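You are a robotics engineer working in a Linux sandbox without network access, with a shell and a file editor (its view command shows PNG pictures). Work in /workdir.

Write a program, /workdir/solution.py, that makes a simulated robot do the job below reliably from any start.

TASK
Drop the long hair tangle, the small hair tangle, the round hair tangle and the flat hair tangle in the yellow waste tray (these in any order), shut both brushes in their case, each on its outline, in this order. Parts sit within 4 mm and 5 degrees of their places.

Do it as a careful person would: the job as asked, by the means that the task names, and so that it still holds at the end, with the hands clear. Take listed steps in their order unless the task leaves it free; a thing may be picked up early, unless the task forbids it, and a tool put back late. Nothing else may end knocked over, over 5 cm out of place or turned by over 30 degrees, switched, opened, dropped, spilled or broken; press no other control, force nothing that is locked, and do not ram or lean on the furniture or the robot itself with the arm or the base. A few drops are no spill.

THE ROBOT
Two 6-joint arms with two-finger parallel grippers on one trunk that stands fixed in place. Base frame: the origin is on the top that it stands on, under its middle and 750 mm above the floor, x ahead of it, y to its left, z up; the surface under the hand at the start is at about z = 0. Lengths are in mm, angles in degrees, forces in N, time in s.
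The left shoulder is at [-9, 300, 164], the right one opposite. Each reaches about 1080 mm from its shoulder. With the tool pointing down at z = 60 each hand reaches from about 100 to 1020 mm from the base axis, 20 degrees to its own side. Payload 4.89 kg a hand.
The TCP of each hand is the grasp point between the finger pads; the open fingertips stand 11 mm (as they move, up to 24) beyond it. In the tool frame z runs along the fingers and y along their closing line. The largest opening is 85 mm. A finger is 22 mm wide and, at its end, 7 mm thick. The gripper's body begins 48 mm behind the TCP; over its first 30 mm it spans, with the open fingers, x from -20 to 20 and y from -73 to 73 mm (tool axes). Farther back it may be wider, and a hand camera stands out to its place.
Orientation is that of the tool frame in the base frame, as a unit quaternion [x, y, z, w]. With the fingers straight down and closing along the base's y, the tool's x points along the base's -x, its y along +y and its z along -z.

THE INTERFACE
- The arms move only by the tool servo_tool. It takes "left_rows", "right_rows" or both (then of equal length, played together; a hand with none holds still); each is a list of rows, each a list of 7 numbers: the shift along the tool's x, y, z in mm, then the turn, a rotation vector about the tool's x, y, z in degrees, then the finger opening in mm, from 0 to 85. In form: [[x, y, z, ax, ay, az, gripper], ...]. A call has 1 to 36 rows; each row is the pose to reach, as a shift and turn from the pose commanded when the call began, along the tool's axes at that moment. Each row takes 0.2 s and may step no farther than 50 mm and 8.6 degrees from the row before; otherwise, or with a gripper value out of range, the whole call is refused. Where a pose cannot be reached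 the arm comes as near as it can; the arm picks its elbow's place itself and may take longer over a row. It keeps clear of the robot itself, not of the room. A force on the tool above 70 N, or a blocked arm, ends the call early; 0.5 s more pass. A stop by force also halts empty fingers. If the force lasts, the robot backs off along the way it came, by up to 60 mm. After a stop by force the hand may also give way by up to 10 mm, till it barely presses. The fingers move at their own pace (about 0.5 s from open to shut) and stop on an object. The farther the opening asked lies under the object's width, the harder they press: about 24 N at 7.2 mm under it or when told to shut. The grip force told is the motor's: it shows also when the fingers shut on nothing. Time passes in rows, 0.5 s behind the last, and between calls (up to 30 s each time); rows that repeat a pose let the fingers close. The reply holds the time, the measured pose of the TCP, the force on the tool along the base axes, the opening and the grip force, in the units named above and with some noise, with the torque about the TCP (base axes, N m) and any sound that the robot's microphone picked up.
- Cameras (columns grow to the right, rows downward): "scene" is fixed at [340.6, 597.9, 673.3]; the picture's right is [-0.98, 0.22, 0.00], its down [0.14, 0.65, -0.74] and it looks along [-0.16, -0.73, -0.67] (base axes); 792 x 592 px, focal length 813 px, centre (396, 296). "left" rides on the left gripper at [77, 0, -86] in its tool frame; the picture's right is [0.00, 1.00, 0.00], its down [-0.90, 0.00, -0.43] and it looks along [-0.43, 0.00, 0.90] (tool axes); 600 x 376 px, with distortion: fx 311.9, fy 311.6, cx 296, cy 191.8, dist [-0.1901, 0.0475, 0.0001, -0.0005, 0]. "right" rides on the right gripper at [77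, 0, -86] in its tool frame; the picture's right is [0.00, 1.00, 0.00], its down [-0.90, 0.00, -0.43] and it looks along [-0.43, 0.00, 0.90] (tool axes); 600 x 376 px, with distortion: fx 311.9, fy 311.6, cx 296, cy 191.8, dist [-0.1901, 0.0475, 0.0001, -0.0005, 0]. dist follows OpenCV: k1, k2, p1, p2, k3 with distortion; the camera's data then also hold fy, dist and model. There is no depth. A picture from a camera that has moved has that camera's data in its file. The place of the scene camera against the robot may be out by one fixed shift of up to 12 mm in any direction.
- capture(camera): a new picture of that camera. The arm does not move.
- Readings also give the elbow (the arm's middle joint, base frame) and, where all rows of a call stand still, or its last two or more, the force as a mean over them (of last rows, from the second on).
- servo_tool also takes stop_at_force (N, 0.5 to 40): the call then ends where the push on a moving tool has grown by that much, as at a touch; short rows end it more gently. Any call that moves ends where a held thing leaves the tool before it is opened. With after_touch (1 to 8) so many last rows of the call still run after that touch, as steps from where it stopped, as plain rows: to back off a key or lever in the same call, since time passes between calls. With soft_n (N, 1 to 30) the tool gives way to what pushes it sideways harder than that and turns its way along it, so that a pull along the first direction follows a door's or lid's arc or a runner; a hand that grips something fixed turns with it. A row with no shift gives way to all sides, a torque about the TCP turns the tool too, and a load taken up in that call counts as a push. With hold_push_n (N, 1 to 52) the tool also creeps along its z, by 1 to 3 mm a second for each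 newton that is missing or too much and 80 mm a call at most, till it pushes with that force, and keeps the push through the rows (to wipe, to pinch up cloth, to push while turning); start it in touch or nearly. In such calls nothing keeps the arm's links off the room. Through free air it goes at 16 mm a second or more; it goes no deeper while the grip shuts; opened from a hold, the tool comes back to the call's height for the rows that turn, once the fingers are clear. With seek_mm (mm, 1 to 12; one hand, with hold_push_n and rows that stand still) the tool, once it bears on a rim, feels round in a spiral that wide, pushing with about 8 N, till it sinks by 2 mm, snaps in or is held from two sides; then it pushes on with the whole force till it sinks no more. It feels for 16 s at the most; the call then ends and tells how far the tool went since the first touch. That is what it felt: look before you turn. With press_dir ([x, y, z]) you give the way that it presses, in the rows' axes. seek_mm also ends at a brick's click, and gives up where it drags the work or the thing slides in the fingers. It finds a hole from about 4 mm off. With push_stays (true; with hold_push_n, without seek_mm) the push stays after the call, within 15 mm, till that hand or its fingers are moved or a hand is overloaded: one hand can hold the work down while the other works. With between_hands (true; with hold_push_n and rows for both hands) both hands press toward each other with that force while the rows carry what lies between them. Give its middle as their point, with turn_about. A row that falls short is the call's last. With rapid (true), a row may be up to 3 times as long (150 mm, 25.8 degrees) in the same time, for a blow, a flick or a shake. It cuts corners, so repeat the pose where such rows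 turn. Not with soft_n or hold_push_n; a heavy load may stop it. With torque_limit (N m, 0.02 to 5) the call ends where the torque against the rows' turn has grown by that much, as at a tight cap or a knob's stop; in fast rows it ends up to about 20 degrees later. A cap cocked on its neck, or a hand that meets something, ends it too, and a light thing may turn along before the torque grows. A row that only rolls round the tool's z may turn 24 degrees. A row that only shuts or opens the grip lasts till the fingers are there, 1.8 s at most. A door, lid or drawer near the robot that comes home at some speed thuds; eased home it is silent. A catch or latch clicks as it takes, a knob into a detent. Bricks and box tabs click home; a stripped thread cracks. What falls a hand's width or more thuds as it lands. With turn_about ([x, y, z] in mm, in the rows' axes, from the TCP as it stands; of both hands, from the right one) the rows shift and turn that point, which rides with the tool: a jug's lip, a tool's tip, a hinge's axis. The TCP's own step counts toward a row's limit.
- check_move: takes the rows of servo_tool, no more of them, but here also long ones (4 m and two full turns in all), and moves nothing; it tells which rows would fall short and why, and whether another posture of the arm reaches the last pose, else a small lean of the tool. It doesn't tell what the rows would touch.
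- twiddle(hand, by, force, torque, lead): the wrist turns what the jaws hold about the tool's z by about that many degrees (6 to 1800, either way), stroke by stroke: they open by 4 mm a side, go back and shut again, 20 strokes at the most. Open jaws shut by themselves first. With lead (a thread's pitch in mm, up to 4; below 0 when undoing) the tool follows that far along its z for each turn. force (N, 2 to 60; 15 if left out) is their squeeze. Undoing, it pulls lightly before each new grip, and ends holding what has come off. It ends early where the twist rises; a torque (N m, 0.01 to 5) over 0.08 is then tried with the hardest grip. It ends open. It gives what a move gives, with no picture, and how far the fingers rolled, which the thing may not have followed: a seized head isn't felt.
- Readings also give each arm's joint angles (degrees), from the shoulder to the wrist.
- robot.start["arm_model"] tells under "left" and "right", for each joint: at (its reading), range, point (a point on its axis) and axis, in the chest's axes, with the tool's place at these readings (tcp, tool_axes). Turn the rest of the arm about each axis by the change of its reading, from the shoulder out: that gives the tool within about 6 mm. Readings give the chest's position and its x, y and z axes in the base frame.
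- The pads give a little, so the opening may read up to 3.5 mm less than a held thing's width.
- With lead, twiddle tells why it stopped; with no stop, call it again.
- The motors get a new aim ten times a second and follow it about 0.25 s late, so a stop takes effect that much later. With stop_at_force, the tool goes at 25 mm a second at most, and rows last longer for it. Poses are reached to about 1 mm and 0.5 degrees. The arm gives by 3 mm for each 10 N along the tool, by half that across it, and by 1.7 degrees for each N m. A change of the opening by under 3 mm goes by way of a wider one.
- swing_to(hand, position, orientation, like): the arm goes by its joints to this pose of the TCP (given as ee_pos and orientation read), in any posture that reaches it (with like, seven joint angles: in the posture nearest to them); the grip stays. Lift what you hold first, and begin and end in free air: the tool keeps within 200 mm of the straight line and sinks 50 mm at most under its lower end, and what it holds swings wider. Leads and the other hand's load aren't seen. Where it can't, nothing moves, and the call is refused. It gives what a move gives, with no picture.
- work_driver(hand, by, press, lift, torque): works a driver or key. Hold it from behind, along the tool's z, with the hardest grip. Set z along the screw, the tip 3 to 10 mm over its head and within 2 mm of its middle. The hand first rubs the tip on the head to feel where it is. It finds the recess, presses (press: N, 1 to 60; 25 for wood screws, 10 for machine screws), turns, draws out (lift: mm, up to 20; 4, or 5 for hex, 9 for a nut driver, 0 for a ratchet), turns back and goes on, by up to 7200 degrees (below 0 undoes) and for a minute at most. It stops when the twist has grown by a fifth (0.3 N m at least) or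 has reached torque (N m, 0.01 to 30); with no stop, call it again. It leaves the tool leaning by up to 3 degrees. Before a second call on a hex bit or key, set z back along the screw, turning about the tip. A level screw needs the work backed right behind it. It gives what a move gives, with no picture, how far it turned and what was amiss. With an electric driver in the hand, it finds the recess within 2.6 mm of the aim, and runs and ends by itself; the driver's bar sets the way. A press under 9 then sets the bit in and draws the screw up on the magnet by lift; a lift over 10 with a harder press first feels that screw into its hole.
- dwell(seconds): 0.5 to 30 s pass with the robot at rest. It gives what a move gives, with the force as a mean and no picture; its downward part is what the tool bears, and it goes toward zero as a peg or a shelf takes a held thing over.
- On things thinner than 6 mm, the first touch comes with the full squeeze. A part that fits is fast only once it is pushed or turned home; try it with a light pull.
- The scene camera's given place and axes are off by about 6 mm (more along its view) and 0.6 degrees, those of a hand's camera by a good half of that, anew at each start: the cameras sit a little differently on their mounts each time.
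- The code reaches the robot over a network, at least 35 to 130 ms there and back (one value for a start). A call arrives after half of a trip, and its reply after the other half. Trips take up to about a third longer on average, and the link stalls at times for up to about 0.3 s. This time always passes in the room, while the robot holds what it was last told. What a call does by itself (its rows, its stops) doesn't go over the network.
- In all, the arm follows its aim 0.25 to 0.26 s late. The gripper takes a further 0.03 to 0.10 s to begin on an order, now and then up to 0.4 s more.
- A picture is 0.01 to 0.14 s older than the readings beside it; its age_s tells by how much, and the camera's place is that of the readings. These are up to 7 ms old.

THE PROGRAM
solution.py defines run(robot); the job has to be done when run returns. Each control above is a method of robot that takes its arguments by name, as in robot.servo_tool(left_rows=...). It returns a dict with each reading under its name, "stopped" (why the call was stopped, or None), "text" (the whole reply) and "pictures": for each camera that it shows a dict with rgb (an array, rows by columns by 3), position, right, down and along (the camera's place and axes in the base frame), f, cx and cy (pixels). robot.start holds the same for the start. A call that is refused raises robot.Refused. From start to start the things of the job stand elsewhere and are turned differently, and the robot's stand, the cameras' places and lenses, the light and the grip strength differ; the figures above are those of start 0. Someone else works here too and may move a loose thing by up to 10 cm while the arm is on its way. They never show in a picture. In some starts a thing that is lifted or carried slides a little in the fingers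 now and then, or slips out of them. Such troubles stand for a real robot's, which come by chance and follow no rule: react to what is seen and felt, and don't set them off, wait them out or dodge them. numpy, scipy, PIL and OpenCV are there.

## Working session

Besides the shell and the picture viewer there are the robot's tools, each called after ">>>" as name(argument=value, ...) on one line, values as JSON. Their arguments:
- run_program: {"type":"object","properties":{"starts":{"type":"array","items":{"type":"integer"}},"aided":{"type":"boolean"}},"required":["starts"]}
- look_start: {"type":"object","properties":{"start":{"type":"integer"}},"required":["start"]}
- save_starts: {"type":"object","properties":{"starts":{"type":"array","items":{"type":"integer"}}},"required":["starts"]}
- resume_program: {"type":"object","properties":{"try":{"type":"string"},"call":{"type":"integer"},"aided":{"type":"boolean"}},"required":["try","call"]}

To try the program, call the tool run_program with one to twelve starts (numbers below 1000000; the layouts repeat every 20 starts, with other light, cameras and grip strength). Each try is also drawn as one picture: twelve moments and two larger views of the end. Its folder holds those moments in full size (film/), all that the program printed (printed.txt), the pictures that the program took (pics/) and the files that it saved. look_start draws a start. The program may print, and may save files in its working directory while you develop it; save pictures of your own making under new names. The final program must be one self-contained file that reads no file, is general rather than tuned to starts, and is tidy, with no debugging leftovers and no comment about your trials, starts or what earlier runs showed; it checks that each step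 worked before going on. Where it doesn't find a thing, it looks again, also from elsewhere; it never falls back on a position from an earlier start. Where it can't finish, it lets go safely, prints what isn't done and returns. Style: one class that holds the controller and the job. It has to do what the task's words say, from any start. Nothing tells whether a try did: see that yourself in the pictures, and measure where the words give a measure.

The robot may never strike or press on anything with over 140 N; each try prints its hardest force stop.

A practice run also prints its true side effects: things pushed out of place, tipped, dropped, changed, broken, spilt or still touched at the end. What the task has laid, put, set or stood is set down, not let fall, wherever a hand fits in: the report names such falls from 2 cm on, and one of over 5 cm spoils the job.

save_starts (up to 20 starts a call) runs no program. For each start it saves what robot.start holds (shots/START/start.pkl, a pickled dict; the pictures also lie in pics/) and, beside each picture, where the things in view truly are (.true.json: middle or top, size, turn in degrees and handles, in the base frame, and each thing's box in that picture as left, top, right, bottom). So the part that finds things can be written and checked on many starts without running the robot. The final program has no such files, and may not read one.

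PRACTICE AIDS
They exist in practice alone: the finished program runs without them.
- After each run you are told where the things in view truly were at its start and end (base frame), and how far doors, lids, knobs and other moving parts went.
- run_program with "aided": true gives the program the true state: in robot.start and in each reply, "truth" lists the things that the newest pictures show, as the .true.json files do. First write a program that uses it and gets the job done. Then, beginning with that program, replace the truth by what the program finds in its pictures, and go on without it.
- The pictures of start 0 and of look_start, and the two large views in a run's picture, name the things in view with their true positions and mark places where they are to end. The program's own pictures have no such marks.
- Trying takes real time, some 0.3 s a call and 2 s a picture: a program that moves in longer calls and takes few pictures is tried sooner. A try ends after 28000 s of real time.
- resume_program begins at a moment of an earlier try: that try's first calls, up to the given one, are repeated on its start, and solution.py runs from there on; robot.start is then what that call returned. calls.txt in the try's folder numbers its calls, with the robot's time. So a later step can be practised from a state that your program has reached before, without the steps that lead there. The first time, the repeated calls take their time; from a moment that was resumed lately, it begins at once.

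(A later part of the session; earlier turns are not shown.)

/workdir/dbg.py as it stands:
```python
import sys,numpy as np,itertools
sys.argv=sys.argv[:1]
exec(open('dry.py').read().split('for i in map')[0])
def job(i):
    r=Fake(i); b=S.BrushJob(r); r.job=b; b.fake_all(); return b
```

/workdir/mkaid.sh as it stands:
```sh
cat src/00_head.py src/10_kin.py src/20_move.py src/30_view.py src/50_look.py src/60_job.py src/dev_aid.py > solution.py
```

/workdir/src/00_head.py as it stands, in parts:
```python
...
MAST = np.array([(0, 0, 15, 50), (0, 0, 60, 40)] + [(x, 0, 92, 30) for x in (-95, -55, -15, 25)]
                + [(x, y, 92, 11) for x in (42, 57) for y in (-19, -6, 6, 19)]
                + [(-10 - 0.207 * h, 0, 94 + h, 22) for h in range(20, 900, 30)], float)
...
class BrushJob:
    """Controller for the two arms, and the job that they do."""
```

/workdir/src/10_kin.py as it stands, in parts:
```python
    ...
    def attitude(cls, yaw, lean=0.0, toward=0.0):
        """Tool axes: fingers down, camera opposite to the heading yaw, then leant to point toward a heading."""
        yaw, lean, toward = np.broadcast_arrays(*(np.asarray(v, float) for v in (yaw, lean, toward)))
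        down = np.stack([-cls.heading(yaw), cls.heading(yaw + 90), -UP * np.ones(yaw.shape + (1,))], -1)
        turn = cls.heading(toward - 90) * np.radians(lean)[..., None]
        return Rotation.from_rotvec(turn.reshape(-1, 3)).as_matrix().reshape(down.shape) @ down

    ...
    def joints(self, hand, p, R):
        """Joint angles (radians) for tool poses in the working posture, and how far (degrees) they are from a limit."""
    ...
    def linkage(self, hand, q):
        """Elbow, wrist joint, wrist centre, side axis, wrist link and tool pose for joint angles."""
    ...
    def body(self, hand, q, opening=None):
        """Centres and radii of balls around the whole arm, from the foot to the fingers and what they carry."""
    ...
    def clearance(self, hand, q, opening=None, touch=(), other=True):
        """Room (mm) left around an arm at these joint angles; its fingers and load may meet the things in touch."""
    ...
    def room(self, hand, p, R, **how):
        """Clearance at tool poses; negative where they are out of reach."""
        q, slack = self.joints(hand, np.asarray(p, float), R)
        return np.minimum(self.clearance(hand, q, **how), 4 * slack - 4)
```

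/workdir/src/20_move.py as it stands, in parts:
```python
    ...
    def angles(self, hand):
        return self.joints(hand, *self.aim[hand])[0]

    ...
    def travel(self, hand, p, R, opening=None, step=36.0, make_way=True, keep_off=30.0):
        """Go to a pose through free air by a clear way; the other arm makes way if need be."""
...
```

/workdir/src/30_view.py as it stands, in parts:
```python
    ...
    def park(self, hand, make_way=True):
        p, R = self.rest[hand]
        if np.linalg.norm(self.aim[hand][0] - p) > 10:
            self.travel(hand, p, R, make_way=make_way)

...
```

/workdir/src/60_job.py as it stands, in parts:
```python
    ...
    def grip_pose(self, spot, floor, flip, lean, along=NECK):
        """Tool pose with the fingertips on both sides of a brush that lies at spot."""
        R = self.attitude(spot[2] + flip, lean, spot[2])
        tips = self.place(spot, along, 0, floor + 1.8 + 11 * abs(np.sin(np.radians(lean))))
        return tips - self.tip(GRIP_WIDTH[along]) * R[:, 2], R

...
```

>>> run_program(starts=[3,4,5,6,7,8], aided=true)

```text
start 3: the program ran to its end; ended at 385 s after 192 calls; force stops 0; side effects: none; picture: runs/012_start3/film.png
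truly, at the start (base frame, mm): long hair tangle middle [430.0, -299.0, 32.0]; waste tray top [407.0, -473.0, 4.0], turned -62.0 degrees; small hair tangle middle [471.0, -311.0, 32.0]; round hair tangle middle [433.0, -213.0, 32.0]; flat hair tangle middle [393.0, -215.0, 32.0]; brush case middle [330.0, 6.0, 12.0], turned -8.0 degrees; mint hairbrush middle [353.0, -213.0, 14.0], turned 0.0 degrees; pink hairbrush middle [385.0, -297.0, 14.0], turned -8.0 degrees; yellow waste tray middle [407.0, -473.0, 18.0], turned -62.0 degrees; brush case lid middle [167.0, 28.0, 15.0], turned to 176.0 degrees (shut 0.0, open 176.0)
truly, at the end (base frame, mm): long hair tangle middle [387.0, -506.0, 9.0]; waste tray top [407.0, -473.0, 4.0], turned -62.0 degrees; small hair tangle middle [424.0, -444.0, 8.0]; round hair tangle middle [448.0, -477.0, 11.0]; flat hair tangle middle [368.0, -466.0, 8.0]; brush case middle [331.0, 7.0, 12.0], turned -8.0 degrees; yellow waste tray middle [407.0, -473.0, 18.0], turned -62.0 degrees; old toothbrush middle [260.0, 315.0, 8.0], turned -10.0 degrees; lilac hairbrush middle [306.0, 460.0, 14.0], turned 3.0 degrees; brush-cleaning rake middle [251.0, 380.0, 7.0], turned 10.0 degrees; plastic cup middle [405.0, 550.0, 50.0], turned -90.0 degrees
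truly, parts that move: brush case lid turns from 0 (shut) to 176 (open) degrees: 176 at the start, -0 to 176 on the way, -0 at the end; centre table drawer slides from 0 (shut) to 344 (open) mm: 0 at the start, 0 to 0 on the way, 0 at the end
 ': [430.0, -299.0, 32.0], 'small': [471.0, -311.0, 32.0], 'round': [448.0, -477.0, 11.0], 'flat ': [393.0, -211.0, 182.0]}
   in tray z 44.1 F [0.04, -0.24, 0.78] w 0.1 gf 35.7 t 143.8 
   binned {'long ': [430.0, -299.0, 32.0], 'small': [471.0, -311.0, 32.0], 'round': [448.0, -477.0, 11.0], 'flat ': [368.0, -466.0, 8.0]}
pluck pink 87.11147732521597 [ -80.   30. -105.] 0
hold dz [-0.39291859  1.07331393 -0.31140461]
   pinched z 52.5 F [0.0, -0.15, 0.54] w 1.6 gf 3.0 t 179.4 
   drawn z 202.4 F [0.0, -0.15, 0.54] w 1.6 gf 3.2 t 185.9 
   drawn {'long ': [430.0, -298.0, 32.0], 'small': [472.0, -309.0, 180.0], 'round': [448.0, -477.0, 11.0], 'flat ': [368.0, -466.0, 8.0]}
   in tray z 43.8 F [0.0, -0.15, 0.54] w 1.6 gf 3.1 t 201.9 
   binned {'long ': [430.0, -298.0, 32.0], 'small': [424.0, -444.0, 8.0], 'round': [448.0, -477.0, 11.0], 'flat ': [368.0, -466.0, 8.0]}
pluck pink 44.70123619433073 [ -80.   30. -105.] -162
hold dz [ 0.10708141  0.27331393 -0.11140461]
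   pinched z 52.6 F [-0.76, -0.02, 3.11] w 0.6 gf 36.0 t 226.9 
   drawn z 201.9 F [-0.76, -0.02, 3.11] w 0.6 gf 36.1 t 233.4 
   drawn {'long ': [431.0, -302.0, 184.0], 'small': [424.0, -444.0, 8.0], 'round': [448.0, -477.0, 11.0], 'flat ': [368.0, -466.0, 8.0]}
   in tray z 44.0 F [-0.76, -0.02, 3.11] w 0.6 gf 36.3 t 248.7 
   binned {'long ': [387.0, -506.0, 9.0], 'small': [424.0, -444.0, 8.0], 'round': [448.0, -477.0, 11.0], 'flat ': [368.0, -466.0, 8.0]}
grip ('right', 0, 0, -13.0)
   gripped inhand [-13.2   0.2  10.9] yaw 1.0 tilt 2 w 21.2
   lifted inhand [-13.5   0.1  11.6] yaw 1.0 tilt 2 w 21.2
   over inhand [-12.5  -0.   11.5] yaw 82.0 tilt 2 w 21.2
landed at [-0.69118708 -0.50180787  1.13333333]
   landed inhand [-12.8  -0.4  10.8] yaw 82.0 tilt 2 w 21.2
stowed [-1.31960719 -0.78639416 -0.35959324]
grip ('right', 0, 0, -13.0)
   gripped inhand [-13.1   0.2  10.6] yaw -8.0 tilt 1 w 21.3
   lifted inhand [-13.2  -0.2   9.6] yaw -8.0 tilt 1 w 21.3
   over inhand [-13.6   0.5   9.6] yaw 82.0 tilt 1 w 21.3
landed at [ 0.0480273   0.07098045 -0.06666667]
   landed inhand [-13.7  -0.1  10.6] yaw 82.0 tilt 1 w 21.3
stowed [ 0.31960719  0.78639416 -0.35959324]
   tab z 50.7 F [0.02, -0.07, 0.31] w 43.7 gf 10.3 t 340.3 
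None
   upright 83.1 [332.0, 7.0, 12.0] -8.0
lid left False [-35. -36. -36. -36. -42. -54.] [ 27.  16.   4.  -8. -20. -32.]
   upright2 83.1 [332.0, 7.0, 12.0] -8.0
   tab z 208.9 F [-0.23, 0.31, 0.03] w 44.3 gf 11.0 t 357.4 
None click
   shut -0.0 [331.0, 7.0, 12.0] -8.0
DONE

start 4: the program ran to its end; ended at 137 s after 59 calls; force stops 0; side effects: none; picture: runs/012_start4/film.png
truly, at the start (base frame, mm): long hair tangle middle [292.0, -539.0, 32.0]; waste tray top [352.0, -745.0, 4.0], turned -91.0 degrees; small hair tangle middle [335.0, -544.0, 32.0]; round hair tangle middle [337.0, -407.0, 32.0]; flat hair tangle middle [299.0, -397.0, 32.0]; brush case middle [366.0, -176.0, 12.0], turned -75.0 degrees; mint hairbrush middle [261.0, -381.0, 14.0], turned -20.0 degrees; pink hairbrush middle [248.0, -544.0, 14.0], turned 0.0 degrees; yellow waste tray middle [352.0, -745.0, 18.0], turned -91.0 degrees; brush case lid middle [325.0, -17.0, 16.0], turned to 175.4 degrees (shut 0.0, open 176.0); old toothbrush middle [210.0, 65.0, 9.0], turned -10.0 degrees; brush-cleaning rake middle [201.0, 130.0, 7.0], turned 10.0 degrees; lilac hairbrush middle [256.0, 210.0, 14.0], turned 3.0 degrees; plastic cup middle [355.0, 300.0, 50.0], turned -90.0 degrees
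truly, at the end (base frame, mm): long hair tangle middle [292.0, -539.0, 32.0]; waste tray top [352.0, -745.0, 4.0], turned -91.0 degrees; small hair tangle middle [335.0, -544.0, 32.0]; round hair tangle middle [337.0, -407.0, 32.0]; flat hair tangle middle [299.0, -397.0, 32.0]; brush case middle [366.0, -176.0, 12.0], turned -75.0 degrees; mint hairbrush middle [261.0, -381.0, 14.0], turned -20.0 degrees; pink hairbrush middle [248.0, -544.0, 14.0], turned 0.0 degrees; spray bottle trigger middle [353.0, 545.0, 225.0], turned to -0.0 degrees (shut 0.0, open 20.0); top right table drawer middle [56.0, -544.0, -131.0], slid to 0.0 (shut 0.0, open 344.0); plastic cup middle [355.0, 300.0, 50.0], turned -90.0 degrees; brush case lid middle [325.0, -17.0, 16.0], turned to 175.4 degrees (shut 0.0, open 176.0); yellow waste tray middle [352.0, -745.0, 18.0], turned -91.0 degrees; spray bottle middle [390.0, 545.0, 135.0], turned 0.0 degrees; hair dryer middle [417.0, 412.0, 35.0], turned -90.0 degrees; lilac hairbrush middle [256.0, 210.0, 14.0], turned 3.0 degrees
truly, parts that move: brush case lid turns from 0 (shut) to 176 (open) degrees: 175.4 at the start, 175.4 to 175.4 on the way, 175.4 at the end; spray bottle trigger turns from 0 (shut) to 20 (open) degrees: -0 at the start, -0 to -0 on the way, -0 at the end; hair dryer switch slides from 0 (shut) to 24 (open) mm: -0 at the start, -0 to -0 on the way, -0 at the end; top right table drawer slides from 0 (shut) to 344 (open) mm: 0 at the start, 0 to 0 on the way, 0 at the end
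h': ([261.0, -381.0, 14.0], -20.0, 0), 'pink h': ([248.0, -544.0, 14.0], 0.0, 0), 'yellow': ([352.0, -745.0, 18.0], -91.0, 0)}
shift mint [ 261. -381.  -20.] [ 265. -325.  -25.]
grip ('right', 0, -12, -13.0)
Setback: the fingers met something above the mint brush.
   at 86.2 None [('left', 85.5, [399.8, 299.5, 419.9]), ('right', 35.5, [253.7, -378.4, 89.2])]
    {'long h': ([292.0, -539.0, 32.0], None, None), 'small ': ([335.0, -544.0, 32.0], None, None), 'round ': ([337.0, -407.0, 32.0], None, None), 'flat h': ([299.0, -397.0, 32.0], None, None), 'brush ': ([366.0, -176.0, 12.0], -75.0, 0), 'mint h': ([261.0, -381.0, 14.0], -20.0, 0), 'pink h': ([248.0, -544.0, 14.0], 0.0, 0), 'yellow': ([352.0, -745.0, 18.0], -91.0, 0)}
shift mint [ 261. -381.  -20.] [ 265. -325.  -25.]
grip ('right', 0, -12, -13.0)
Setback: the fingers met something above the mint brush.
   at 110.1 None [('left', 85.5, [399.8, 299.5, 419.9]), ('right', 35.3, [253.8, -379.2, 87.8])]
    {'long h': ([292.0, -539.0, 32.0], None, None), 'small ': ([335.0, -544.0, 32.0], None, None), 'round ': ([337.0, -407.0, 32.0], None, None), 'flat h': ([299.0, -397.0, 32.0], None, None), 'brush ': ([366.0, -176.0, 12.0], -75.0, 0), 'mint h': ([261.0, -381.0, 14.0], -20.0, 0), 'pink h': ([248.0, -544.0, 14.0], 0.0, 0), 'yellow': ([352.0, -745.0, 18.0], -91.0, 0)}
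shift mint [ 261. -381.  -20.] [ 265. -325.  -25.]
grip ('right', 0, -12, -13.0)
Setback: the fingers met something above the mint brush.
   at 135.0 None [('left', 85.5, [399.8, 299.5, 419.9]), ('right', 35.3, [254.1, -378.0, 88.4])]
    {'long h': ([292.0, -539.0, 32.0], None, None), 'small ': ([335.0, -544.0, 32.0], None, None), 'round ': ([337.0, -407.0, 32.0], None, None), 'flat h': ([299.0, -397.0, 32.0], None, None), 'brush ': ([366.0, -176.0, 12.0], -75.0, 0), 'mint h': ([261.0, -381.0, 14.0], -20.0, 0), 'pink h': ([248.0, -544.0, 14.0], 0.0, 0), 'yellow': ([352.0, -745.0, 18.0], -91.0, 0)}
TROUBLE the fingers met something above the mint brush
ake_reachable(colour, hair)
    ~~~~~~~~~~~~~~~~~~~^^^^^^^^^^^^^^
  File "solution.py", line 663, in make_reachable
    return self.carry(colour, False, spot)
           ~~~~~~~~~~^^^^^^^^^^^^^^^^^^^^^
  File "solution.py", line 556, in carry
    self.take_hold(colour, *choice)
    ~~~~~~~~~~~~~~^^^^^^^^^^^^^^^^^
  File "solution.py", line 534, in take_hold
    raise Trouble(f"the fingers met something above the {colour} brush")
<run_path>.Trouble: the fingers met something above the mint brush

start 5: the program ran to its end; ended at 378 s after 192 calls; force stops 0; side effects: none; picture: runs/012_start5/film.png
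truly, at the start (base frame, mm): long hair tangle middle [358.0, -526.0, 32.0]; waste tray top [432.0, -685.0, 4.0], turned -115.0 degrees; small hair tangle middle [399.0, -537.0, 32.0]; round hair tangle middle [433.0, -388.0, 32.0]; flat hair tangle middle [394.0, -396.0, 32.0]; brush case middle [284.0, -186.0, 12.0], turned -28.0 degrees; mint hairbrush middle [354.0, -399.0, 14.0], turned 7.0 degrees; pink hairbrush middle [313.0, -524.0, 14.0], turned -8.0 degrees; old toothbrush middle [260.0, 115.0, 8.0], turned -10.0 degrees; yellow waste tray middle [432.0, -685.0, 18.0], turned -115.0 degrees; lilac hairbrush middle [306.0, 260.0, 14.0], turned 3.0 degrees; brush case lid middle [138.0, -110.0, 15.0], turned to 176.0 degrees (shut 0.0, open 176.0)
truly, at the end (base frame, mm): long hair tangle middle [389.0, -685.0, 9.0]; waste tray top [432.0, -685.0, 4.0], turned -115.0 degrees; small hair tangle middle [488.0, -670.0, 8.0]; round hair tangle middle [454.0, -723.0, 9.0]; flat hair tangle middle [411.0, -651.0, 8.0]; brush case middle [284.0, -187.0, 12.0], turned -28.0 degrees; mint hairbrush middle [252.0, -171.0, 19.0], turned 62.0 degrees; pink hairbrush middle [316.0, -202.0, 19.0], turned 63.0 degrees; yellow waste tray middle [432.0, -685.0, 18.0], turned -115.0 degrees
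truly, parts that move: brush case lid turns from 0 (shut) to 176 (open) degrees: 176 at the start, -0 to 176 on the way, -0 at the end; hair dryer switch slides from 0 (shut) to 24 (open) mm: -0 at the start, -0 to -0 on the way, -0 at the end
.0, -526.0, 32.0], 'small': [399.0, -537.0, 32.0], 'round': [454.0, -723.0, 9.0], 'flat ': [395.0, -394.0, 184.0]}
   in tray z 44.2 F [0.03, -0.29, 0.67] w 0.5 gf 21.2 t 150.7 
   binned {'long ': [358.0, -526.0, 32.0], 'small': [399.0, -537.0, 32.0], 'round': [454.0, -723.0, 9.0], 'flat ': [411.0, -651.0, 8.0]}
pluck pink 86.97230422425591 [ -48.   42. -120.] 180
hold dz [ 1.35750962 -0.79262524 -0.04728352]
   pinched z 52.3 F [-0.27, -0.24, 0.95] w 0.4 gf 20.5 t 181.4 
   drawn z 202.1 F [-0.27, -0.24, 0.95] w 0.4 gf 20.9 t 187.8 
   drawn {'long ': [358.0, -525.0, 32.0], 'small': [399.0, -536.0, 181.0], 'round': [454.0, -723.0, 9.0], 'flat ': [411.0, -651.0, 8.0]}
   in tray z 44.2 F [-0.27, -0.24, 0.95] w 0.4 gf 20.6 t 204.1 
   binned {'long ': [358.0, -525.0, 32.0], 'small': [488.0, -670.0, 8.0], 'round': [454.0, -723.0, 9.0], 'flat ': [411.0, -651.0, 8.0]}
pluck pink 44.70123619433073 [ -64.   42. -120.] 180
hold dz [ 1.60179872 -0.11939485  0.15271648]
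   pinched z 53.3 F [0.06, 0.56, 0.29] w 1.6 gf 20.6 t 233.9 
   drawn z 202.4 F [0.06, 0.56, 0.29] w 1.6 gf 20.9 t 240.3 
   drawn {'long ': [356.0, -530.0, 182.0], 'small': [488.0, -670.0, 8.0], 'round': [454.0, -723.0, 9.0], 'flat ': [411.0, -651.0, 8.0]}
   in tray z 44.1 F [0.06, 0.56, 0.29] w 1.6 gf 21.0 t 257.6 
   binned {'long ': [389.0, -685.0, 9.0], 'small': [488.0, -670.0, 8.0], 'round': [454.0, -723.0, 9.0], 'flat ': [411.0, -651.0, 8.0]}
grip ('right', 0, 0, -13.0)
   gripped inhand [-12.5  -0.4  11.3] yaw 7.0 tilt 1 w 21.9
   lifted inhand [-13.3   0.1  11.9] yaw 7.0 tilt 1 w 21.9
   over inhand [-13.2  -0.1  11.3] yaw 62.0 tilt 1 w 21.9
landed at [ 0.3264207  -0.65622076  1.53333333]
   landed inhand [-12.8   0.4  11.2] yaw 62.0 tilt 1 w 21.9
stowed [-0.09588402 -0.67715154 -0.40270413]
grip ('right', 0, 0, -13.0)
   gripped inhand [-12.9  -0.8  11.8] yaw -8.0 tilt 2 w 21.5
   lifted inhand [-13.1   0.   12.1] yaw -8.0 tilt 2 w 21.5
   over inhand [-14.   -1.2  11.6] yaw 62.0 tilt 6 w 21.4
landed at [-0.18181126  0.19808231  2.13333333]
   landed inhand [-14.   -0.9  11.9] yaw 62.0 tilt 6 w 21.4
stowed [ 0.09588402  1.67715154 -0.40270413]
   tab z 50.3 F [0.04, 0.18, 0.23] w 43.9 gf 8.2 t 342.8 
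None
   upright 82.3 [285.0, -187.0, 12.0] -28.0
lid right False [-25. -34. -34. -36. -42. -54.] [ 25.  14.   2. -10. -22. -34.]
   upright2 82.3 [285.0, -187.0, 12.0] -28.0
   tab z 210.3 F [-0.3, -0.53, 0.44] w 43.9 gf 8.3 t 359.0 
None click
   shut -0.0 [284.0, -187.0, 12.0] -28.0
DONE

start 6: the program ran to its end; ended at 414 s after 211 calls; force stops 0; side effects: none; picture: runs/012_start6/film.png
truly, at the start (base frame, mm): long hair tangle middle [520.0, -489.0, 32.0]; waste tray top [319.0, -610.0, 4.0], turned -91.0 degrees; small hair tangle middle [562.0, -499.0, 32.0]; round hair tangle middle [456.0, -319.0, 32.0]; flat hair tangle middle [417.0, -312.0, 32.0]; brush case middle [425.0, -105.0, 12.0], turned -106.0 degrees; mint hairbrush middle [378.0, -301.0, 14.0], turned -14.0 degrees; pink hairbrush middle [475.0, -488.0, 14.0], turned -7.0 degrees; yellow waste tray middle [319.0, -610.0, 18.0], turned -91.0 degrees; brush case lid middle [471.0, 53.0, 15.0], turned to 176.0 degrees (shut 0.0, open 176.0)
truly, at the end (base frame, mm): long hair tangle middle [285.0, -629.0, 9.0]; waste tray top [319.0, -610.0, 4.0], turned -91.0 degrees; small hair tangle middle [350.0, -584.0, 8.0]; round hair tangle middle [355.0, -632.0, 12.0]; flat hair tangle middle [286.0, -592.0, 8.0]; brush case middle [424.0, -106.0, 12.0], turned -106.0 degrees; yellow waste tray middle [319.0, -610.0, 18.0], turned -91.0 degrees; plastic cup middle [405.0, 400.0, 50.0], turned -90.0 degrees; spray bottle trigger middle [403.0, 645.0, 225.0], turned to -0.0 degrees (shut 0.0, open 20.0); lilac hairbrush middle [306.0, 310.0, 14.0], turned 3.0 degrees; sponge middle [250.0, 400.0, 16.0]; brush-cleaning rake middle [251.0, 230.0, 7.0], turned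 10.0 degrees
truly, parts that move: brush case lid turns from 0 (shut) to 176 (open) degrees: 176 at the start, -0 to 176 on the way, -0 at the end; spray bottle trigger turns from 0 (shut) to 20 (open) degrees: -0 at the start, -0 to -0 on the way, -0 at the end; centre table drawer slides from 0 (shut) to 344 (open) mm: 0 at the start, 0 to 0 on the way, 0 at the end; top right table drawer slides from 0 (shut) to 344 (open) mm: 0 at the start, 0 to 0 on the way, 0 at the end
25, -13.0)
   gripped inhand [-14.4  -0.4  20.8] yaw -7.0 tilt 1 w 19.4
   lifted inhand [-14.2  -0.7  21. ] yaw -7.0 tilt 1 w 19.4
   over inhand [-14.3  -0.5  21.5] yaw -50.0 tilt 1 w 19.4
landed at [ 0.5397092   0.41472325 -0.37934673]
   landed inhand [-14.7  -0.   21. ] yaw -50.0 tilt 1 w 19.4
pluck pink 87.32108383141772 [ -80.   18. -135.] 0
hold dz [ 0.12000172 -0.58656251 -0.23433203]
   pinched z 53.4 F [-0.37, -0.22, 0.22] w 0.0 gf 33.9 t 204.1 
   drawn z 202.1 F [-0.37, -0.22, 0.22] w 0.0 gf 33.7 t 210.8 
   drawn {'long ': [508.0, -506.0, 32.0], 'small': [530.0, -540.0, 181.0], 'round': [355.0, -632.0, 12.0], 'flat ': [286.0, -592.0, 8.0]}
   in tray z 42.3 F [-0.37, -0.22, 0.22] w 0.0 gf 33.7 t 226.5 
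   binned {'long ': [508.0, -505.0, 32.0], 'small': [350.0, -584.0, 8.0], 'round': [355.0, -632.0, 12.0], 'flat ': [286.0, -592.0, 8.0]}
pluck pink 44.95936885634412 [ -80.   30. -135.] 180
hold dz [-1.65546513 -2.06202935 -0.31140461]
   pinched z 53.2 F [0.57, 0.43, 0.27] w 0.9 gf 33.9 t 258.6 
   drawn z 202.6 F [0.57, 0.43, 0.27] w 0.9 gf 33.4 t 265.1 
   drawn {'long ': [505.0, -509.0, 182.0], 'small': [350.0, -584.0, 8.0], 'round': [355.0, -632.0, 12.0], 'flat ': [286.0, -592.0, 8.0]}
   in tray z 43.8 F [0.57, 0.43, 0.27] w 0.9 gf 33.6 t 281.3 
   binned {'long ': [285.0, -629.0, 9.0], 'small': [350.0, -584.0, 8.0], 'round': [355.0, -632.0, 12.0], 'flat ': [286.0, -592.0, 8.0]}
grip ('right', 0, 0, -13.0)
   gripped inhand [-13.3  -0.7  10.4] yaw -14.0 tilt 2 w 21.4
   lifted inhand [-13.4  -0.5  11.3] yaw -14.0 tilt 2 w 21.4
   over inhand [-13.7  -0.9  11.4] yaw -16.0 tilt 2 w 21.4
landed at [-0.23834058 -0.49607615  0.63333333]
   landed inhand [-13.2  -0.   10.3] yaw -16.0 tilt 2 w 21.4
stowed [-0.02420002 -0.57622614  0.16771765]
grip ('right', 0, 0, -13.0)
   gripped inhand [-14.2   0.2  11.5] yaw -50.0 tilt 1 w 21.2
   lifted inhand [-14.4   0.1  11.8] yaw -50.0 tilt 4 w 21.2
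   over inhand [-13.9   0.2  11.4] yaw -16.0 tilt 4 w 21.2
landed at [-0.18994055 -0.44362387  1.63333333]
   landed inhand [-14.1   0.4  11.4] yaw -16.0 tilt 4 w 21.2
stowed [ 1.02420002 -1.42377386  0.16771765]
   tab z 41.8 F [0.15, -0.04, 0.4] w 43.9 gf 13.1 t 372.2 
None
   upright 82.8 [423.0, -111.0, 12.0] -106.0
lid left False [ 31.  20.   7.  -8. -22. -34.] [ 25.  14.   2. -10. -22. -34.]
   upright2 82.8 [423.0, -111.0, 12.0] -106.0
   tab z 208.5 F [0.48, -0.1, 1.85] w 43.8 gf 13.2 t 388.5 
None click
   shut -0.0 [424.0, -106.0, 12.0] -106.0
DONE

start 7: the program ran to its end; ended at 346 s after 190 calls; force stops 0; side effects: none; picture: runs/012_start7/film.png
truly, at the start (base frame, mm): long hair tangle middle [358.0, -448.0, 32.0]; waste tray top [344.0, -612.0, 4.0], turned -72.0 degrees; small hair tangle middle [400.0, -453.0, 32.0]; round hair tangle middle [499.0, -328.0, 32.0]; flat hair tangle middle [460.0, -335.0, 32.0]; brush case middle [320.0, -121.0, 12.0], turned -137.0 degrees; mint hairbrush middle [420.0, -337.0, 14.0], turned 6.0 degrees; pink hairbrush middle [313.0, -452.0, 14.0], turned 0.0 degrees; brush case lid middle [439.0, -8.0, 15.0], turned to 176.0 degrees (shut 0.0, open 176.0); old toothbrush middle [260.0, 165.0, 8.0], turned -10.0 degrees
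truly, at the end (base frame, mm): long hair tangle middle [314.0, -641.0, 9.0]; waste tray top [344.0, -612.0, 4.0], turned -72.0 degrees; small hair tangle middle [375.0, -583.0, 8.0]; round hair tangle middle [381.0, -624.0, 9.0]; flat hair tangle middle [310.0, -600.0, 8.0]; brush case middle [320.0, -121.0, 12.0], turned -137.0 degrees; mint hairbrush middle [346.0, -96.0, 19.0], turned -46.0 degrees; pink hairbrush middle [314.0, -454.0, 14.0], turned -1.0 degrees; yellow waste tray middle [344.0, -612.0, 18.0], turned -72.0 degrees; top right table drawer middle [106.0, -444.0, -131.0], slid to 0.0 (shut 0.0, open 344.0); plastic cup middle [405.0, 400.0, 50.0], turned -90.0 degrees; lilac hairbrush middle [306.0, 310.0, 14.0], turned 3.0 degrees; sponge middle [250.0, 400.0, 16.0]
truly, parts that move: brush case lid turns from 0 (shut) to 176 (open) degrees: 176 at the start, 176 to 176 on the way, 176 at the end; top right table drawer slides from 0 (shut) to 344 (open) mm: 0 at the start, 0 to 0 on the way, 0 at the end
583.0, 8.0], None, None), 'round ': ([381.0, -624.0, 9.0], None, None), 'flat h': ([310.0, -600.0, 8.0], None, None), 'brush ': ([320.0, -121.0, 12.0], -137.0, 0), 'mint h': ([346.0, -96.0, 19.0], -46.0, 0), 'pink h': ([314.0, -454.0, 14.0], -1.0, 0), 'yellow': ([344.0, -612.0, 18.0], -72.0, 0)}
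grip ('right', 0, 0, -13.0)
Setback: the fingers met something above the pink brush.
   at 324.2 None [('left', 0.0, [401.0, 298.0, 422.2]), ('right', 35.4, [299.6, -455.2, 37.1])]
    {'long h': ([314.0, -641.0, 9.0], None, None), 'small ': ([375.0, -583.0, 8.0], None, None), 'round ': ([381.0, -624.0, 9.0], None, None), 'flat h': ([310.0, -600.0, 8.0], None, None), 'brush ': ([320.0, -121.0, 12.0], -137.0, 0), 'mint h': ([346.0, -96.0, 19.0], -46.0, 0), 'pink h': ([314.0, -454.0, 14.0], -1.0, 0), 'yellow': ([344.0, -612.0, 18.0], -72.0, 0)}
grip ('right', 0, 0, -13.0)
Setback: the fingers met something above the pink brush.
   at 334.1 None [('left', 0.0, [401.0, 298.0, 422.2]), ('right', 35.1, [301.3, -453.8, 35.5])]
    {'long h': ([314.0, -641.0, 9.0], None, None), 'small ': ([375.0, -583.0, 8.0], None, None), 'round ': ([381.0, -624.0, 9.0], None, None), 'flat h': ([310.0, -600.0, 8.0], None, None), 'brush ': ([320.0, -121.0, 12.0], -137.0, 0), 'mint h': ([346.0, -96.0, 19.0], -46.0, 0), 'pink h': ([314.0, -454.0, 14.0], -1.0, 0), 'yellow': ([344.0, -612.0, 18.0], -72.0, 0)}
grip ('right', 0, 0, -13.0)
Setback: the fingers met something above the pink brush.
   at 344.0 None [('left', 0.0, [401.0, 298.0, 422.2]), ('right', 35.3, [301.4, -453.5, 34.8])]
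    {'long h': ([314.0, -641.0, 9.0], None, None), 'small ': ([375.0, -583.0, 8.0], None, None), 'round ': ([381.0, -624.0, 9.0], None, None), 'flat h': ([310.0, -600.0, 8.0], None, None), 'brush ': ([320.0, -121.0, 12.0], -137.0, 0), 'mint h': ([346.0, -96.0, 19.0], -46.0, 0), 'pink h': ([314.0, -454.0, 14.0], -1.0, 0), 'yellow': ([344.0, -612.0, 18.0], -72.0, 0)}
TROUBLE the fingers met something above the pink brush
 ~~~~~~~~~~~~^^^^^^^^^^^^^^^^^^^
  File "solution.py", line 858, in attempt
    return step(*arguments)
  File "solution.py", line 759, in stow
    self.carry(colour, True)
    ~~~~~~~~~~^^^^^^^^^^^^^^
  File "solution.py", line 556, in carry
    self.take_hold(colour, *choice)
    ~~~~~~~~~~~~~~^^^^^^^^^^^^^^^^^
  File "solution.py", line 534, in take_hold
    raise Trouble(f"the fingers met something above the {colour} brush")
<run_path>.Trouble: the fingers met something above the pink brush

start 8: the program ran to its end; ended at 394 s after 206 calls; force stops 0; side effects: none; picture: runs/012_start8/film.png
truly, at the start (base frame, mm): long hair tangle middle [407.0, -449.0, 32.0]; waste tray top [349.0, -621.0, 4.0], turned -90.0 degrees; small hair tangle middle [450.0, -455.0, 32.0]; round hair tangle middle [345.0, -329.0, 32.0]; flat hair tangle middle [306.0, -337.0, 32.0]; brush case middle [355.0, -185.0, 12.0], turned -79.0 degrees; mint hairbrush middle [266.0, -341.0, 14.0], turned 8.0 degrees; pink hairbrush middle [362.0, -454.0, 14.0], turned 0.0 degrees; brush case lid middle [324.0, -24.0, 15.0], turned to 176.0 degrees (shut 0.0, open 176.0); yellow waste tray middle [349.0, -621.0, 18.0], turned -90.0 degrees; old toothbrush middle [260.0, 165.0, 8.0], turned -10.0 degrees; brush-cleaning rake middle [251.0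, 230.0, 7.0], turned 10.0 degrees; lilac hairbrush middle [306.0, 310.0, 14.0], turned 3.0 degrees
truly, at the end (base frame, mm): long hair tangle middle [311.0, -639.0, 9.0]; waste tray top [349.0, -621.0, 4.0], turned -90.0 degrees; small hair tangle middle [371.0, -615.0, 8.0]; round hair tangle middle [381.0, -646.0, 9.0]; flat hair tangle middle [314.0, -602.0, 8.0]; brush case middle [355.0, -186.0, 12.0], turned -78.0 degrees; mint hairbrush middle [348.0, -151.0, 19.0], turned 12.0 degrees; pink hairbrush middle [361.0, -222.0, 19.0], turned 11.0 degrees; yellow waste tray middle [349.0, -621.0, 18.0], turned -90.0 degrees; plastic cup middle [405.0, 400.0, 50.0], turned -90.0 degrees; lilac hairbrush middle [306.0, 310.0, 14.0], turned 3.0 degrees; sponge middle [250.0, 400.0, 16.0]; brush-cleaning rake middle [251.0, 230.0, 7.0], turned 10.0 degrees; hair dryer switch middle [438.0, 546.0, 44.0], slid to -0.0 (shut 0.0, open 24.0)
truly, parts that move: brush case lid turns from 0 (shut) to 176 (open) degrees: 176 at the start, -0 to 176 on the way, -0 at the end; hair dryer switch slides from 0 (shut) to 24 (open) mm: -0 at the start, -0 to -0 on the way, -0 at the end; spray bottle trigger turns from 0 (shut) to 20 (open) degrees: -0 at the start, -0 to -0 on the way, -0 at the end
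  drawn {'long ': [407.0, -449.0, 32.0], 'small': [450.0, -455.0, 32.0], 'round': [381.0, -645.0, 9.0], 'flat ': [454.0, -351.0, 181.0]}
   in tray z 43.8 F [-0.02, 0.07, 1.13] w 0.0 gf 36.5 t 177.6 
   binned {'long ': [407.0, -449.0, 32.0], 'small': [450.0, -455.0, 32.0], 'round': [381.0, -645.0, 9.0], 'flat ': [314.0, -602.0, 8.0]}
pluck pink 88.0 [-64.  42. -90.] 0
hold dz [1.         0.04928465 0.35271648]
   pinched z 52.8 F [0.04, -0.26, 0.85] w 0.0 gf 35.5 t 205.7 
   drawn z 202.1 F [0.04, -0.26, 0.85] w 0.0 gf 35.6 t 212.2 
   drawn {'long ': [407.0, -450.0, 32.0], 'small': [449.0, -455.0, 182.0], 'round': [381.0, -645.0, 9.0], 'flat ': [314.0, -602.0, 8.0]}
   in tray z 43.7 F [0.04, -0.26, 0.85] w 0.0 gf 35.4 t 227.7 
   binned {'long ': [407.0, -450.0, 32.0], 'small': [371.0, -615.0, 8.0], 'round': [381.0, -645.0, 9.0], 'flat ': [314.0, -602.0, 8.0]}
pluck pink 43.92348896113208 [-80.  42. -90.] 180
hold dz [-0.81218439  0.05309213 -0.04728352]
   pinched z 53.3 F [0.04, 0.24, 0.15] w 0.9 gf 35.3 t 255.0 
   drawn z 202.2 F [0.04, 0.24, 0.15] w 0.9 gf 35.6 t 261.5 
   drawn {'long ': [406.0, -455.0, 182.0], 'small': [371.0, -615.0, 8.0], 'round': [381.0, -646.0, 9.0], 'flat ': [314.0, -602.0, 8.0]}
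   in tray z 44.0 F [0.04, 0.24, 0.15] w 0.9 gf 35.6 t 277.1 
   binned {'long ': [311.0, -639.0, 9.0], 'small': [371.0, -615.0, 8.0], 'round': [381.0, -646.0, 9.0], 'flat ': [314.0, -602.0, 8.0]}
grip ('right', 0, 0, -13.0)
   gripped inhand [-13.4   0.1  11.1] yaw 0.0 tilt 1 w 21.7
   lifted inhand [-12.8   0.3  11.5] yaw 0.0 tilt 1 w 21.7
   over inhand [-12.9   0.   11.7] yaw 11.0 tilt 1 w 21.7
landed at [ 0.4298797  -0.59835128  1.73333333]
   landed inhand [-13.6   0.1  12.4] yaw 11.0 tilt 1 w 21.1
stowed [ 0.97631106 -0.31757472 -0.17383824]
grip ('right', 0, 0, -13.0)
   gripped inhand [-12.3   0.   11.9] yaw -2.0 tilt 0 w 21.9
   lifted inhand [-12.3   0.1  11.6] yaw -2.0 tilt 0 w 21.9
   over inhand [-13.    0.3  11.5] yaw 11.0 tilt 0 w 21.9
landed at [-0.62274241 -0.26320184  0.93333333]
   landed inhand [-12.8   0.6  11.6] yaw 11.0 tilt 0 w 21.9
stowed [-0.97631106 -0.68242528 -0.17383824]
   tab z 42.1 F [-0.07, -0.16, 0.47] w 43.7 gf 14.6 t 360.6 
None
   upright 83.0 [355.0, -188.0, 12.0] -78.0
lid right False [ 35.  24.  11.  -6. -21. -34.] [ 25.  14.   2. -10. -22. -34.]
   upright2 83.0 [355.0, -188.0, 12.0] -78.0
   tab z 209.6 F [-0.12, -0.11, 0.51] w 44.0 gf 14.5 t 376.5 
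None click
   shut -0.0 [355.0, -186.0, 12.0] -78.0
DONE
```

```bash
cd /workdir; python3 - <<'E'
exec(open('/workdir/dbg.py').read())
np.set_printoptions(linewidth=200,suppress=True)
b=job(4)
def show(p,R):
    q=b.joints('right',np.array(p),R)[0]; c,r=b.body('right',q,35)
    d=np.linalg.norm(c[:,None]-c,axis=-1)-r[:,None]-r
    sub=d[23:,:18]; i,j=np.unravel_index(sub.argmin(),sub.shape)
    sub2=d[18:27,:6]; k,l=np.unravel_index(sub2.argmin(),sub2.shape)
    print(np.round(p),np.degrees(q).round(1),b.room('right',np.array(p),R,opening=35,touch=('mint','pink','counter'),other=False).round(1),sub.min().round(),i+23,j,sub2.min().round(),k+18,l)
p,R=b.grip_pose(b.things['mint'],0,0,-12)
for z in (110,89,60,28): show([*p[:2],z],R)
b=job(7); p,R=b.grip_pose([314,-454,-1],0,0,0)
for z in (110,60,36,26): show([*p[:2],z],R)
b=job(8); p,R=b.grip_pose(b.things['mint'],0,0,-12)
for z in (110,60,36,26): show([*p[:2],z],R)
print(np.degrees(b.limits['right']))
E
grep -n "" runs/012_start7/calls.txt | tail -22 | tr '\n' ';'; grep -n "" runs/012_start4/calls.txt | sed -n 22,36p | tr '\n' ';'
```

```text
[ 253. -378.  110.] [-27.8 -39.  147.9  97.   91.6  -7.7] 25.9 26.0 39 4 107.0 25 2
[ 253. -378.   89.] [-27.8 -37.  150.6 101.7  91.6  -7.7] 16.4 16.0 39 4 90.0 25 2
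[ 253. -378.   60.] [-27.8 -33.1 154.2 109.2  91.6  -7.7] 9.6 10.0 39 4 67.0 26 2
[ 253. -378.   28.] [-27.8 -26.8 158.  119.3  91.6  -7.7] 4.3 12.0 39 4 42.0 26 2
[ 301. -454.  110.] [-41.4 -37.6 149.9 112.3  90.  -40.4] 52.3 64.0 39 3 94.0 25 2
[ 301. -454.   60.] [-41.4 -30.4 156.1 125.7  90.  -40.4] 27.6 51.0 31 6 55.0 26 2
[ 301. -454.   36.] [-41.4 -25.  158.8 133.8  90.  -40.4] 15.3 32.0 31 6 37.0 26 2
[ 301. -454.   26.] [-41.4 -22.3 159.9 137.6  90.  -40.4] 9.4 25.0 31 6 30.0 26 2
[ 258. -342.  110.] [-11.8 -33.4 146.3 101.5  94.  -19.4] 52.5 53.0 39 4 117.0 25 2
[ 258. -342.   60.] [-11.8 -27.  152.3 113.9  94.  -19.4] 31.5 40.0 39 4 81.0 26 2
[ 258. -342.   36.] [-11.8 -22.5 154.9 121.1  94.  -19.4] 10.2 40.0 39 4 64.0 26 2
[ 258. -342.   26.] [-11.8 -20.2 155.9 124.4  94.  -19.4] 3.1 42.0 39 4 57.0 26 2
[[-170.  170.]
 [ -95.  112.]
 [   2.  164.]
 [ -66.  273.]
 [-170.  170.]
 [-175.  175.]]
169:169 324.2 s servo_tool;170:170 324.3 s capture;171:171 324.4 s capture;172:172 326.1 s servo_tool;173:173 328.2 s servo_tool;174:174 328.2 s capture;175:175 330.5 s servo_tool;176:176 330.6 s capture;177:177 332.2 s servo_tool;178:178 334.1 s servo_tool;179:179 334.2 s capture;180:180 334.3 s capture;181:181 336.1 s servo_tool;182:182 338.1 s servo_tool;183:183 338.2 s capture;184:184 340.3 s servo_tool;185:185 340.4 s capture;186:186 342.0 s servo_tool;187:187 344.0 s servo_tool;188:188 344.0 s capture;189:189 344.1 s capture;190:190 345.9 s servo_tool;22:22 39.6 s capture;23:23 44.0 s servo_tool;24:24 47.3 s servo_tool;25:25 47.3 s capture;26:26 63.0 s servo_tool;27:27 63.1 s capture;28:28 64.2 s servo_tool;29:29 65.0 s servo_tool;30:30 65.0 s capture;31:31 65.1 s capture;32:32 66.9 s servo_tool;33:33 68.7 s servo_tool;34:34 68.8 s capture;35:35 84.3 s servo_tool;36:36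 84.3 s capture;
```

```bash
cd /workdir; cat > src/dev_base.py <<'E'
    def setup(self):
        self.busy=900; self.wall=900
import pickle
E
cat > mkexp.sh <<'E'
cat src/00_head.py src/10_kin.py src/20_move.py src/30_view.py src/dev_base.py exp.py > solution.py
E
cat > exp.py <<'E'
def run(robot):
    b=BrushJob(robot); b.wall=590
    b.park('left'); b.travel('right',[400,-420,300],b.attitude(0),35)
    p0,R0=b.aim['right']
    def rows(poses): return [[*map(float,R0.T@(p-p0)),*map(float,Rotation.from_matrix(R0.T@R).as_rotvec(degrees=True)),35] for p,R in poses]
    for P,R in (([253,-378],b.attitude(-20,-12,-20)),([301,-454],b.attitude(-1))):
        o=robot.check_move(right_rows=rows([(np.array([*P,z]),R) for z in (150,110,90,70,50,36,26)]))
        print({k:v for k,v in o.items() if not k.startswith(('left','right','chest'))})
E
sh mkexp.sh
```

```text
(no output)
```

>>> run_program(starts=[7], aided=true)

```text
start 7: the program ran to its end; ended at 8 s after 4 calls; force stops 0; side effects: none; picture: runs/013_start7/film.png
truly, at the start (base frame, mm): long hair tangle middle [358.0, -448.0, 32.0]; waste tray top [344.0, -612.0, 4.0], turned -72.0 degrees; small hair tangle middle [400.0, -453.0, 32.0]; round hair tangle middle [499.0, -328.0, 32.0]; flat hair tangle middle [460.0, -335.0, 32.0]; brush case middle [320.0, -121.0, 12.0], turned -137.0 degrees; mint hairbrush middle [420.0, -337.0, 14.0], turned 6.0 degrees; pink hairbrush middle [313.0, -452.0, 14.0], turned 0.0 degrees; brush case lid middle [439.0, -8.0, 15.0], turned to 176.0 degrees (shut 0.0, open 176.0); old toothbrush middle [260.0, 165.0, 8.0], turned -10.0 degrees
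truly, at the end (base frame, mm): long hair tangle middle [358.0, -448.0, 32.0]; waste tray top [344.0, -612.0, 4.0], turned -72.0 degrees; small hair tangle middle [400.0, -453.0, 32.0]; round hair tangle middle [499.0, -328.0, 32.0]; flat hair tangle middle [460.0, -335.0, 32.0]; brush case middle [320.0, -121.0, 12.0], turned -137.0 degrees; mint hairbrush middle [420.0, -337.0, 14.0], turned 6.0 degrees; pink hairbrush middle [313.0, -452.0, 14.0], turned 0.0 degrees; yellow waste tray middle [344.0, -612.0, 18.0], turned -72.0 degrees; plastic cup middle [405.0, 400.0, 50.0], turned -90.0 degrees; lilac hairbrush middle [306.0, 310.0, 14.0], turned 3.0 degrees; sponge middle [250.0, 400.0, 16.0]; brush-cleaning rake middle [251.0, 230.0, 7.0], turned 10.0 degrees
truly, parts that move: brush case lid turns from 0 (shut) to 176 (open) degrees: 176 at the start, 176 to 176 on the way, 176 at the end
 [205.0, 430.0, 3.0], [205.0, 370.0, 3.0]], 'top_z': 32.0}, {'name': 'brush-cleaning rake', 'centre': [251.0, 230.0, 7.0], 'size': [122.0, 38.0, 14.0], 'yaw': 10.0, 'tilt': 0, 'foot_top_z': [0.0, 14.0]}], 'pictures': {}}
{'stopped': None, 'text': "right hand would fall short: row 7 (row 7: the arm would meet the robot's body; short by 10.0 mm and 0.0 degrees; no clear posture reaches the last pose from here; it does with the tool turned by [-10.0, 11.0, 0.0] degrees about the base axes)", 'truth': [{'name': 'long hair tangle', 'centre': [358.0, -448.0, 32.0], 'corners': [[382.0, -438.0, 28.0], [377.0, -434.0, 31.0], [334.0, -450.0, 32.0], [342.0, -464.0, 31.0]], 'top_z': 38.0}, {'name': 'waste tray', 'top': [344.0, -612.0, 4.0], 'size': [114.0, 154.0], 'yaw': -72.0}, {'name': 'small hair tangle', 'centre': [400.0, -453.0, 32.0], 'corners': [[406.0, -439.0, 30.0], [402.0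, -438.0, 30.0], [393.0, -466.0, 30.0], [396.0, -467.0, 30.0]], 'top_z': 36.0}, {'name': 'round hair tangle', 'centre': [499.0, -328.0, 32.0], 'corners': [[516.0, -327.0, 32.0], [499.0, -312.0, 29.0], [480.0, -321.0, 32.0], [495.0, -348.0, 28.0]], 'top_z': 38.0}, {'name': 'flat hair tangle', 'centre': [460.0, -335.0, 32.0], 'corners': [[462.0, -348.0, 30.0], [462.0, -324.0, 32.0], [457.0, -321.0, 31.0], [458.0, -348.0, 29.0]], 'top_z': 36.0}, {'name': 'brush case', 'centre': [320.0, -121.0, 12.0], 'size': [158.0, 236.0, 24.0], 'yaw': -137.0, 'tilt': 0, 'foot_top_z': [0.0, 24.0]}, {'name': 'mint hairbrush', 'centre': [420.0, -337.0, 14.0], 'size': [224.0, 48.0, 29.0], 'yaw': 6.0, 'tilt': 0, 'foot_top_z': [0.0, 29.0]}, {'name': 'pink hairbrush', 'centre': [313.0, -452.0, 14.0], 'size': [224.0, 48.0, 29.0], 'yaw': 0.0, 'tilt': 0, 'foot_top_z': [0.0, 29.0]}, {'name': 'yellow waste tray', 'centre': [344.0, -612.0, 18.0], 'size': [120.0, 160.0, 35.0], 'yaw': -72.0, 'tilt': 0, 'foot_top_z': [0.0, 35.0]}, {'name': 'plastic cup', 'centre': [405.0, 400.0, 50.0], 'size': [74.0, 72.0, 100.0], 'yaw': -90.0, 'tilt': 0, 'foot_top_z': [0.0, 100.0]}, {'name': 'lilac hairbrush', 'centre': [306.0, 310.0, 14.0], 'size': [224.0, 48.0, 29.0], 'yaw': 3.0, 'tilt': 0, 'foot_top_z': [0.0, 29.0]}, {'name': 'sponge', 'centre': [250.0, 400.0, 16.0], 'corners': [[295.0, 370.0, 29.0], [295.0, 430.0, 3.0], [205.0, 430.0, 3.0], [205.0, 370.0, 3.0]], 'top_z': 32.0}, {'name': 'brush-cleaning rake', 'centre': [251.0, 230.0, 7.0], 'size': [122.0, 38.0, 14.0], 'yaw': 10.0, 'tilt': 0, 'foot_top_z': [0.0, 14.0]}], 'pictures': {}}
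```

```bash
cd /workdir; cat > exp.py <<'E'
def run(robot):
    b=BrushJob(robot); b.wall=590
    b.park('left'); b.travel('right',[400,-420,300],b.attitude(0),35); b.wall=900
    p0,R0=b.aim['right']; out=[]; rng=np.random.default_rng(1)
    def rows(poses): return [[*map(float,R0.T@(p-p0)),*map(float,Rotation.from_matrix(R0.T@R).as_rotvec(degrees=True)),35] for p,R in poses]
    while len(out)<700:
        P=rng.uniform([60,-700],[380,80]); R=b.attitude(rng.uniform(-130,130) if rng.uniform()<.7 else rng.uniform(-180,180),rng.choice([0,12,25,40]),rng.uniform(-180,180))
        zs=np.arange(260,20,-10.); ps=np.column_stack([np.tile(P,(len(zs),1)),zs])
        q,sl=b.joints('right',ps,R); room=b.clearance('right',q,35,touch=('counter',),other=False)
        q0=b.angles('right')
        if room[0]<45 or room.min()>35 or sl[0]<3 or abs(q[0,5]-q0[5])>2.9: continue
        pre=[b.linkage('right',q0+(q[0]-q0)*k)[5:] for k in (.25,.5,.75)]
        try: o=robot.check_move(right_rows=rows(pre+[(p,R) for p in ps]))
        except Exception as e: continue
        out.append((ps,R,o['text']))
    pickle.dump(out,open('chk.pkl','wb'))
E
sh mkexp.sh
```

```text
(no output)
```

>>> run_program(starts=[2], aided=true)

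```text
start 2: the program ran to its end; ended at 85 s after 702 calls; force stops 0; side effects: none; picture: runs/014_start2/film.png
truly, at the start (base frame, mm): long hair tangle middle [444.0, -281.0, 32.0]; waste tray top [287.0, -428.0, 4.0], turned -70.0 degrees; small hair tangle middle [485.0, -292.0, 32.0]; round hair tangle middle [255.0, -124.0, 32.0]; flat hair tangle middle [215.0, -119.0, 32.0]; brush case middle [299.0, 71.0, 12.0], turned -74.0 degrees; mint hairbrush middle [176.0, -110.0, 14.0], turned -11.0 degrees; pink hairbrush middle [399.0, -279.0, 14.0], turned -8.0 degrees; yellow waste tray middle [287.0, -428.0, 18.0], turned -70.0 degrees; brush case lid middle [255.0, 228.0, 15.0], turned to 176.0 degrees (shut 0.0, open 176.0)
truly, at the end (base frame, mm): long hair tangle middle [444.0, -281.0, 32.0]; waste tray top [287.0, -428.0, 4.0], turned -70.0 degrees; small hair tangle middle [485.0, -292.0, 32.0]; round hair tangle middle [255.0, -124.0, 32.0]; flat hair tangle middle [215.0, -119.0, 32.0]; brush case middle [299.0, 71.0, 12.0], turned -74.0 degrees; mint hairbrush middle [176.0, -110.0, 14.0], turned -11.0 degrees; pink hairbrush middle [399.0, -279.0, 14.0], turned -8.0 degrees; yellow waste tray middle [287.0, -428.0, 18.0], turned -70.0 degrees; brush case lid middle [255.0, 228.0, 15.0], turned to 176.0 degrees (shut 0.0, open 176.0)
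truly, parts that move: brush case lid turns from 0 (shut) to 176 (open) degrees: 176 at the start, 176 to 176 on the way, 176 at the end
```

```bash
cd /workdir; sh mkaid.sh; cat > chk.py <<'E'
exec(open('/workdir/dbg.py').read())
import pickle,re,collections
np.set_printoptions(linewidth=200,suppress=True)
b=job(2); b.things={}; b.busy=900; b.wall=900
D=pickle.load(open('runs/014_start2/chk.pkl','rb'))
why=collections.Counter(); bad=[]; good=[]
for ps,R,t in D:
    m=re.search(r'\(row (\d+): ([^;]*);',t)
    q,sl=b.joints('right',ps,R)
    if m:
        k=int(m[1])-4; why[m[2]]+=1
        if k>=1 and 'body' in m[2]:
            s=float(re.search(r'short by ([\d.]+) mm',t)[1]); bad.append(b.joints('right',ps[k]+[0,0,min(s,10)],R)[0])
        good+=list(q[:max(k,0)])
    else: why['ok']+=1; good+=list(q)
bad=np.array(bad); good=np.array(good)
if __name__=='__main__':
  print(why)
  cb=b.clearance('right',bad,35,touch=('counter',),other=False); print(np.percentile(cb,[0,10,25,50,75,90,95,100]).round())
  c,r=b.body('right',bad,35)
  rows=[]
  for k in range(len(bad)):
    allc=np.vstack([c[k,:18],S.MAST[:,:3]]); allr=np.r_[r[:18],S.MAST[:,3]]
    d=np.linalg.norm(c[k,23:,None]-allc,axis=-1)-r[23:,None]-allr; d[:4,9:18]=999; d[:8,12:18]=999
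    i,j=np.unravel_index(d.argmin(),d.shape); 
    d2=np.linalg.norm(c[k,37:,None]-c[k,18:31],axis=-1)-r[37:,None]-r[18:31]; d2[:2,10:]=999
    i2,j2=np.unravel_index(d2.argmin(),d2.shape)
    rows.append((i+23,j,d.min(),cb[k]) if d.min()<d2.min()+8 else (i2+37,j2+118,d2.min(),cb[k]))
  G=collections.defaultdict(list)
  for i,j,d,cl in rows: G[(int(i),'mast' if 18<=j<100 else int(j))].append(round(d))
  for k in sorted(G,key=str): print(k,len(G[k]),min(G[k]),int(np.median(G[k])),max(G[k]))
E
python3 chk.py
```

```text
Counter({'ok': 449, "the arm would meet the robot's body": 225, 'joint 6 at its end (1 is at the shoulder)': 25, 'the arm would meet the other arm': 1})
[-28.  14.  21.  27.  31.  34.  35.  37.]
(27, 2) 18 33 34 37
(31, 6) 108 23 30 36
(39, 'mast') 2 -28 -20 -12
(39, 2) 3 13 22 24
(39, 3) 6 1 15 22
(39, 4) 16 12 15 31
(39, 5) 16 6 15 32
(40, 'mast') 1 -16 -16 -16
(41, 5) 5 15 18 33
(43, 'mast') 1 -10 -10 -10
(45, 3) 1 21 21 21
(45, 4) 1 29 29 29
(45, 5) 1 24 24 24
(46, 4) 1 25 25 25
(46, 5) 4 12 25 27
(47, 'mast') 4 -24 -5 15
(47, 4) 1 24 24 24
(47, 5) 2 22 24 27
(48, 3) 1 27 27 27
(48, 4) 2 24 28 33
(48, 5) 1 15 15 15
(49, 4) 2 24 25 26
(49, 5) 4 15 25 26
(50, 'mast') 2 2 2 2
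(50, 2) 1 19 19 19
(50, 4) 4 22 24 27
(52, 4) 1 20 20 20
(52, 5) 3 17 24 25
(53, 'mast') 1 -19 -19 -19
(53, 2) 1 16 16 16
(53, 3) 1 18 18 18
(53, 4) 5 19 24 27
(53, 5) 1 23 23 23
(55, 1) 1 22 22 22
(55, 4) 1 27 27 27
(56, 4) 1 29 29 29
(56, 5) 1 27 27 27
```

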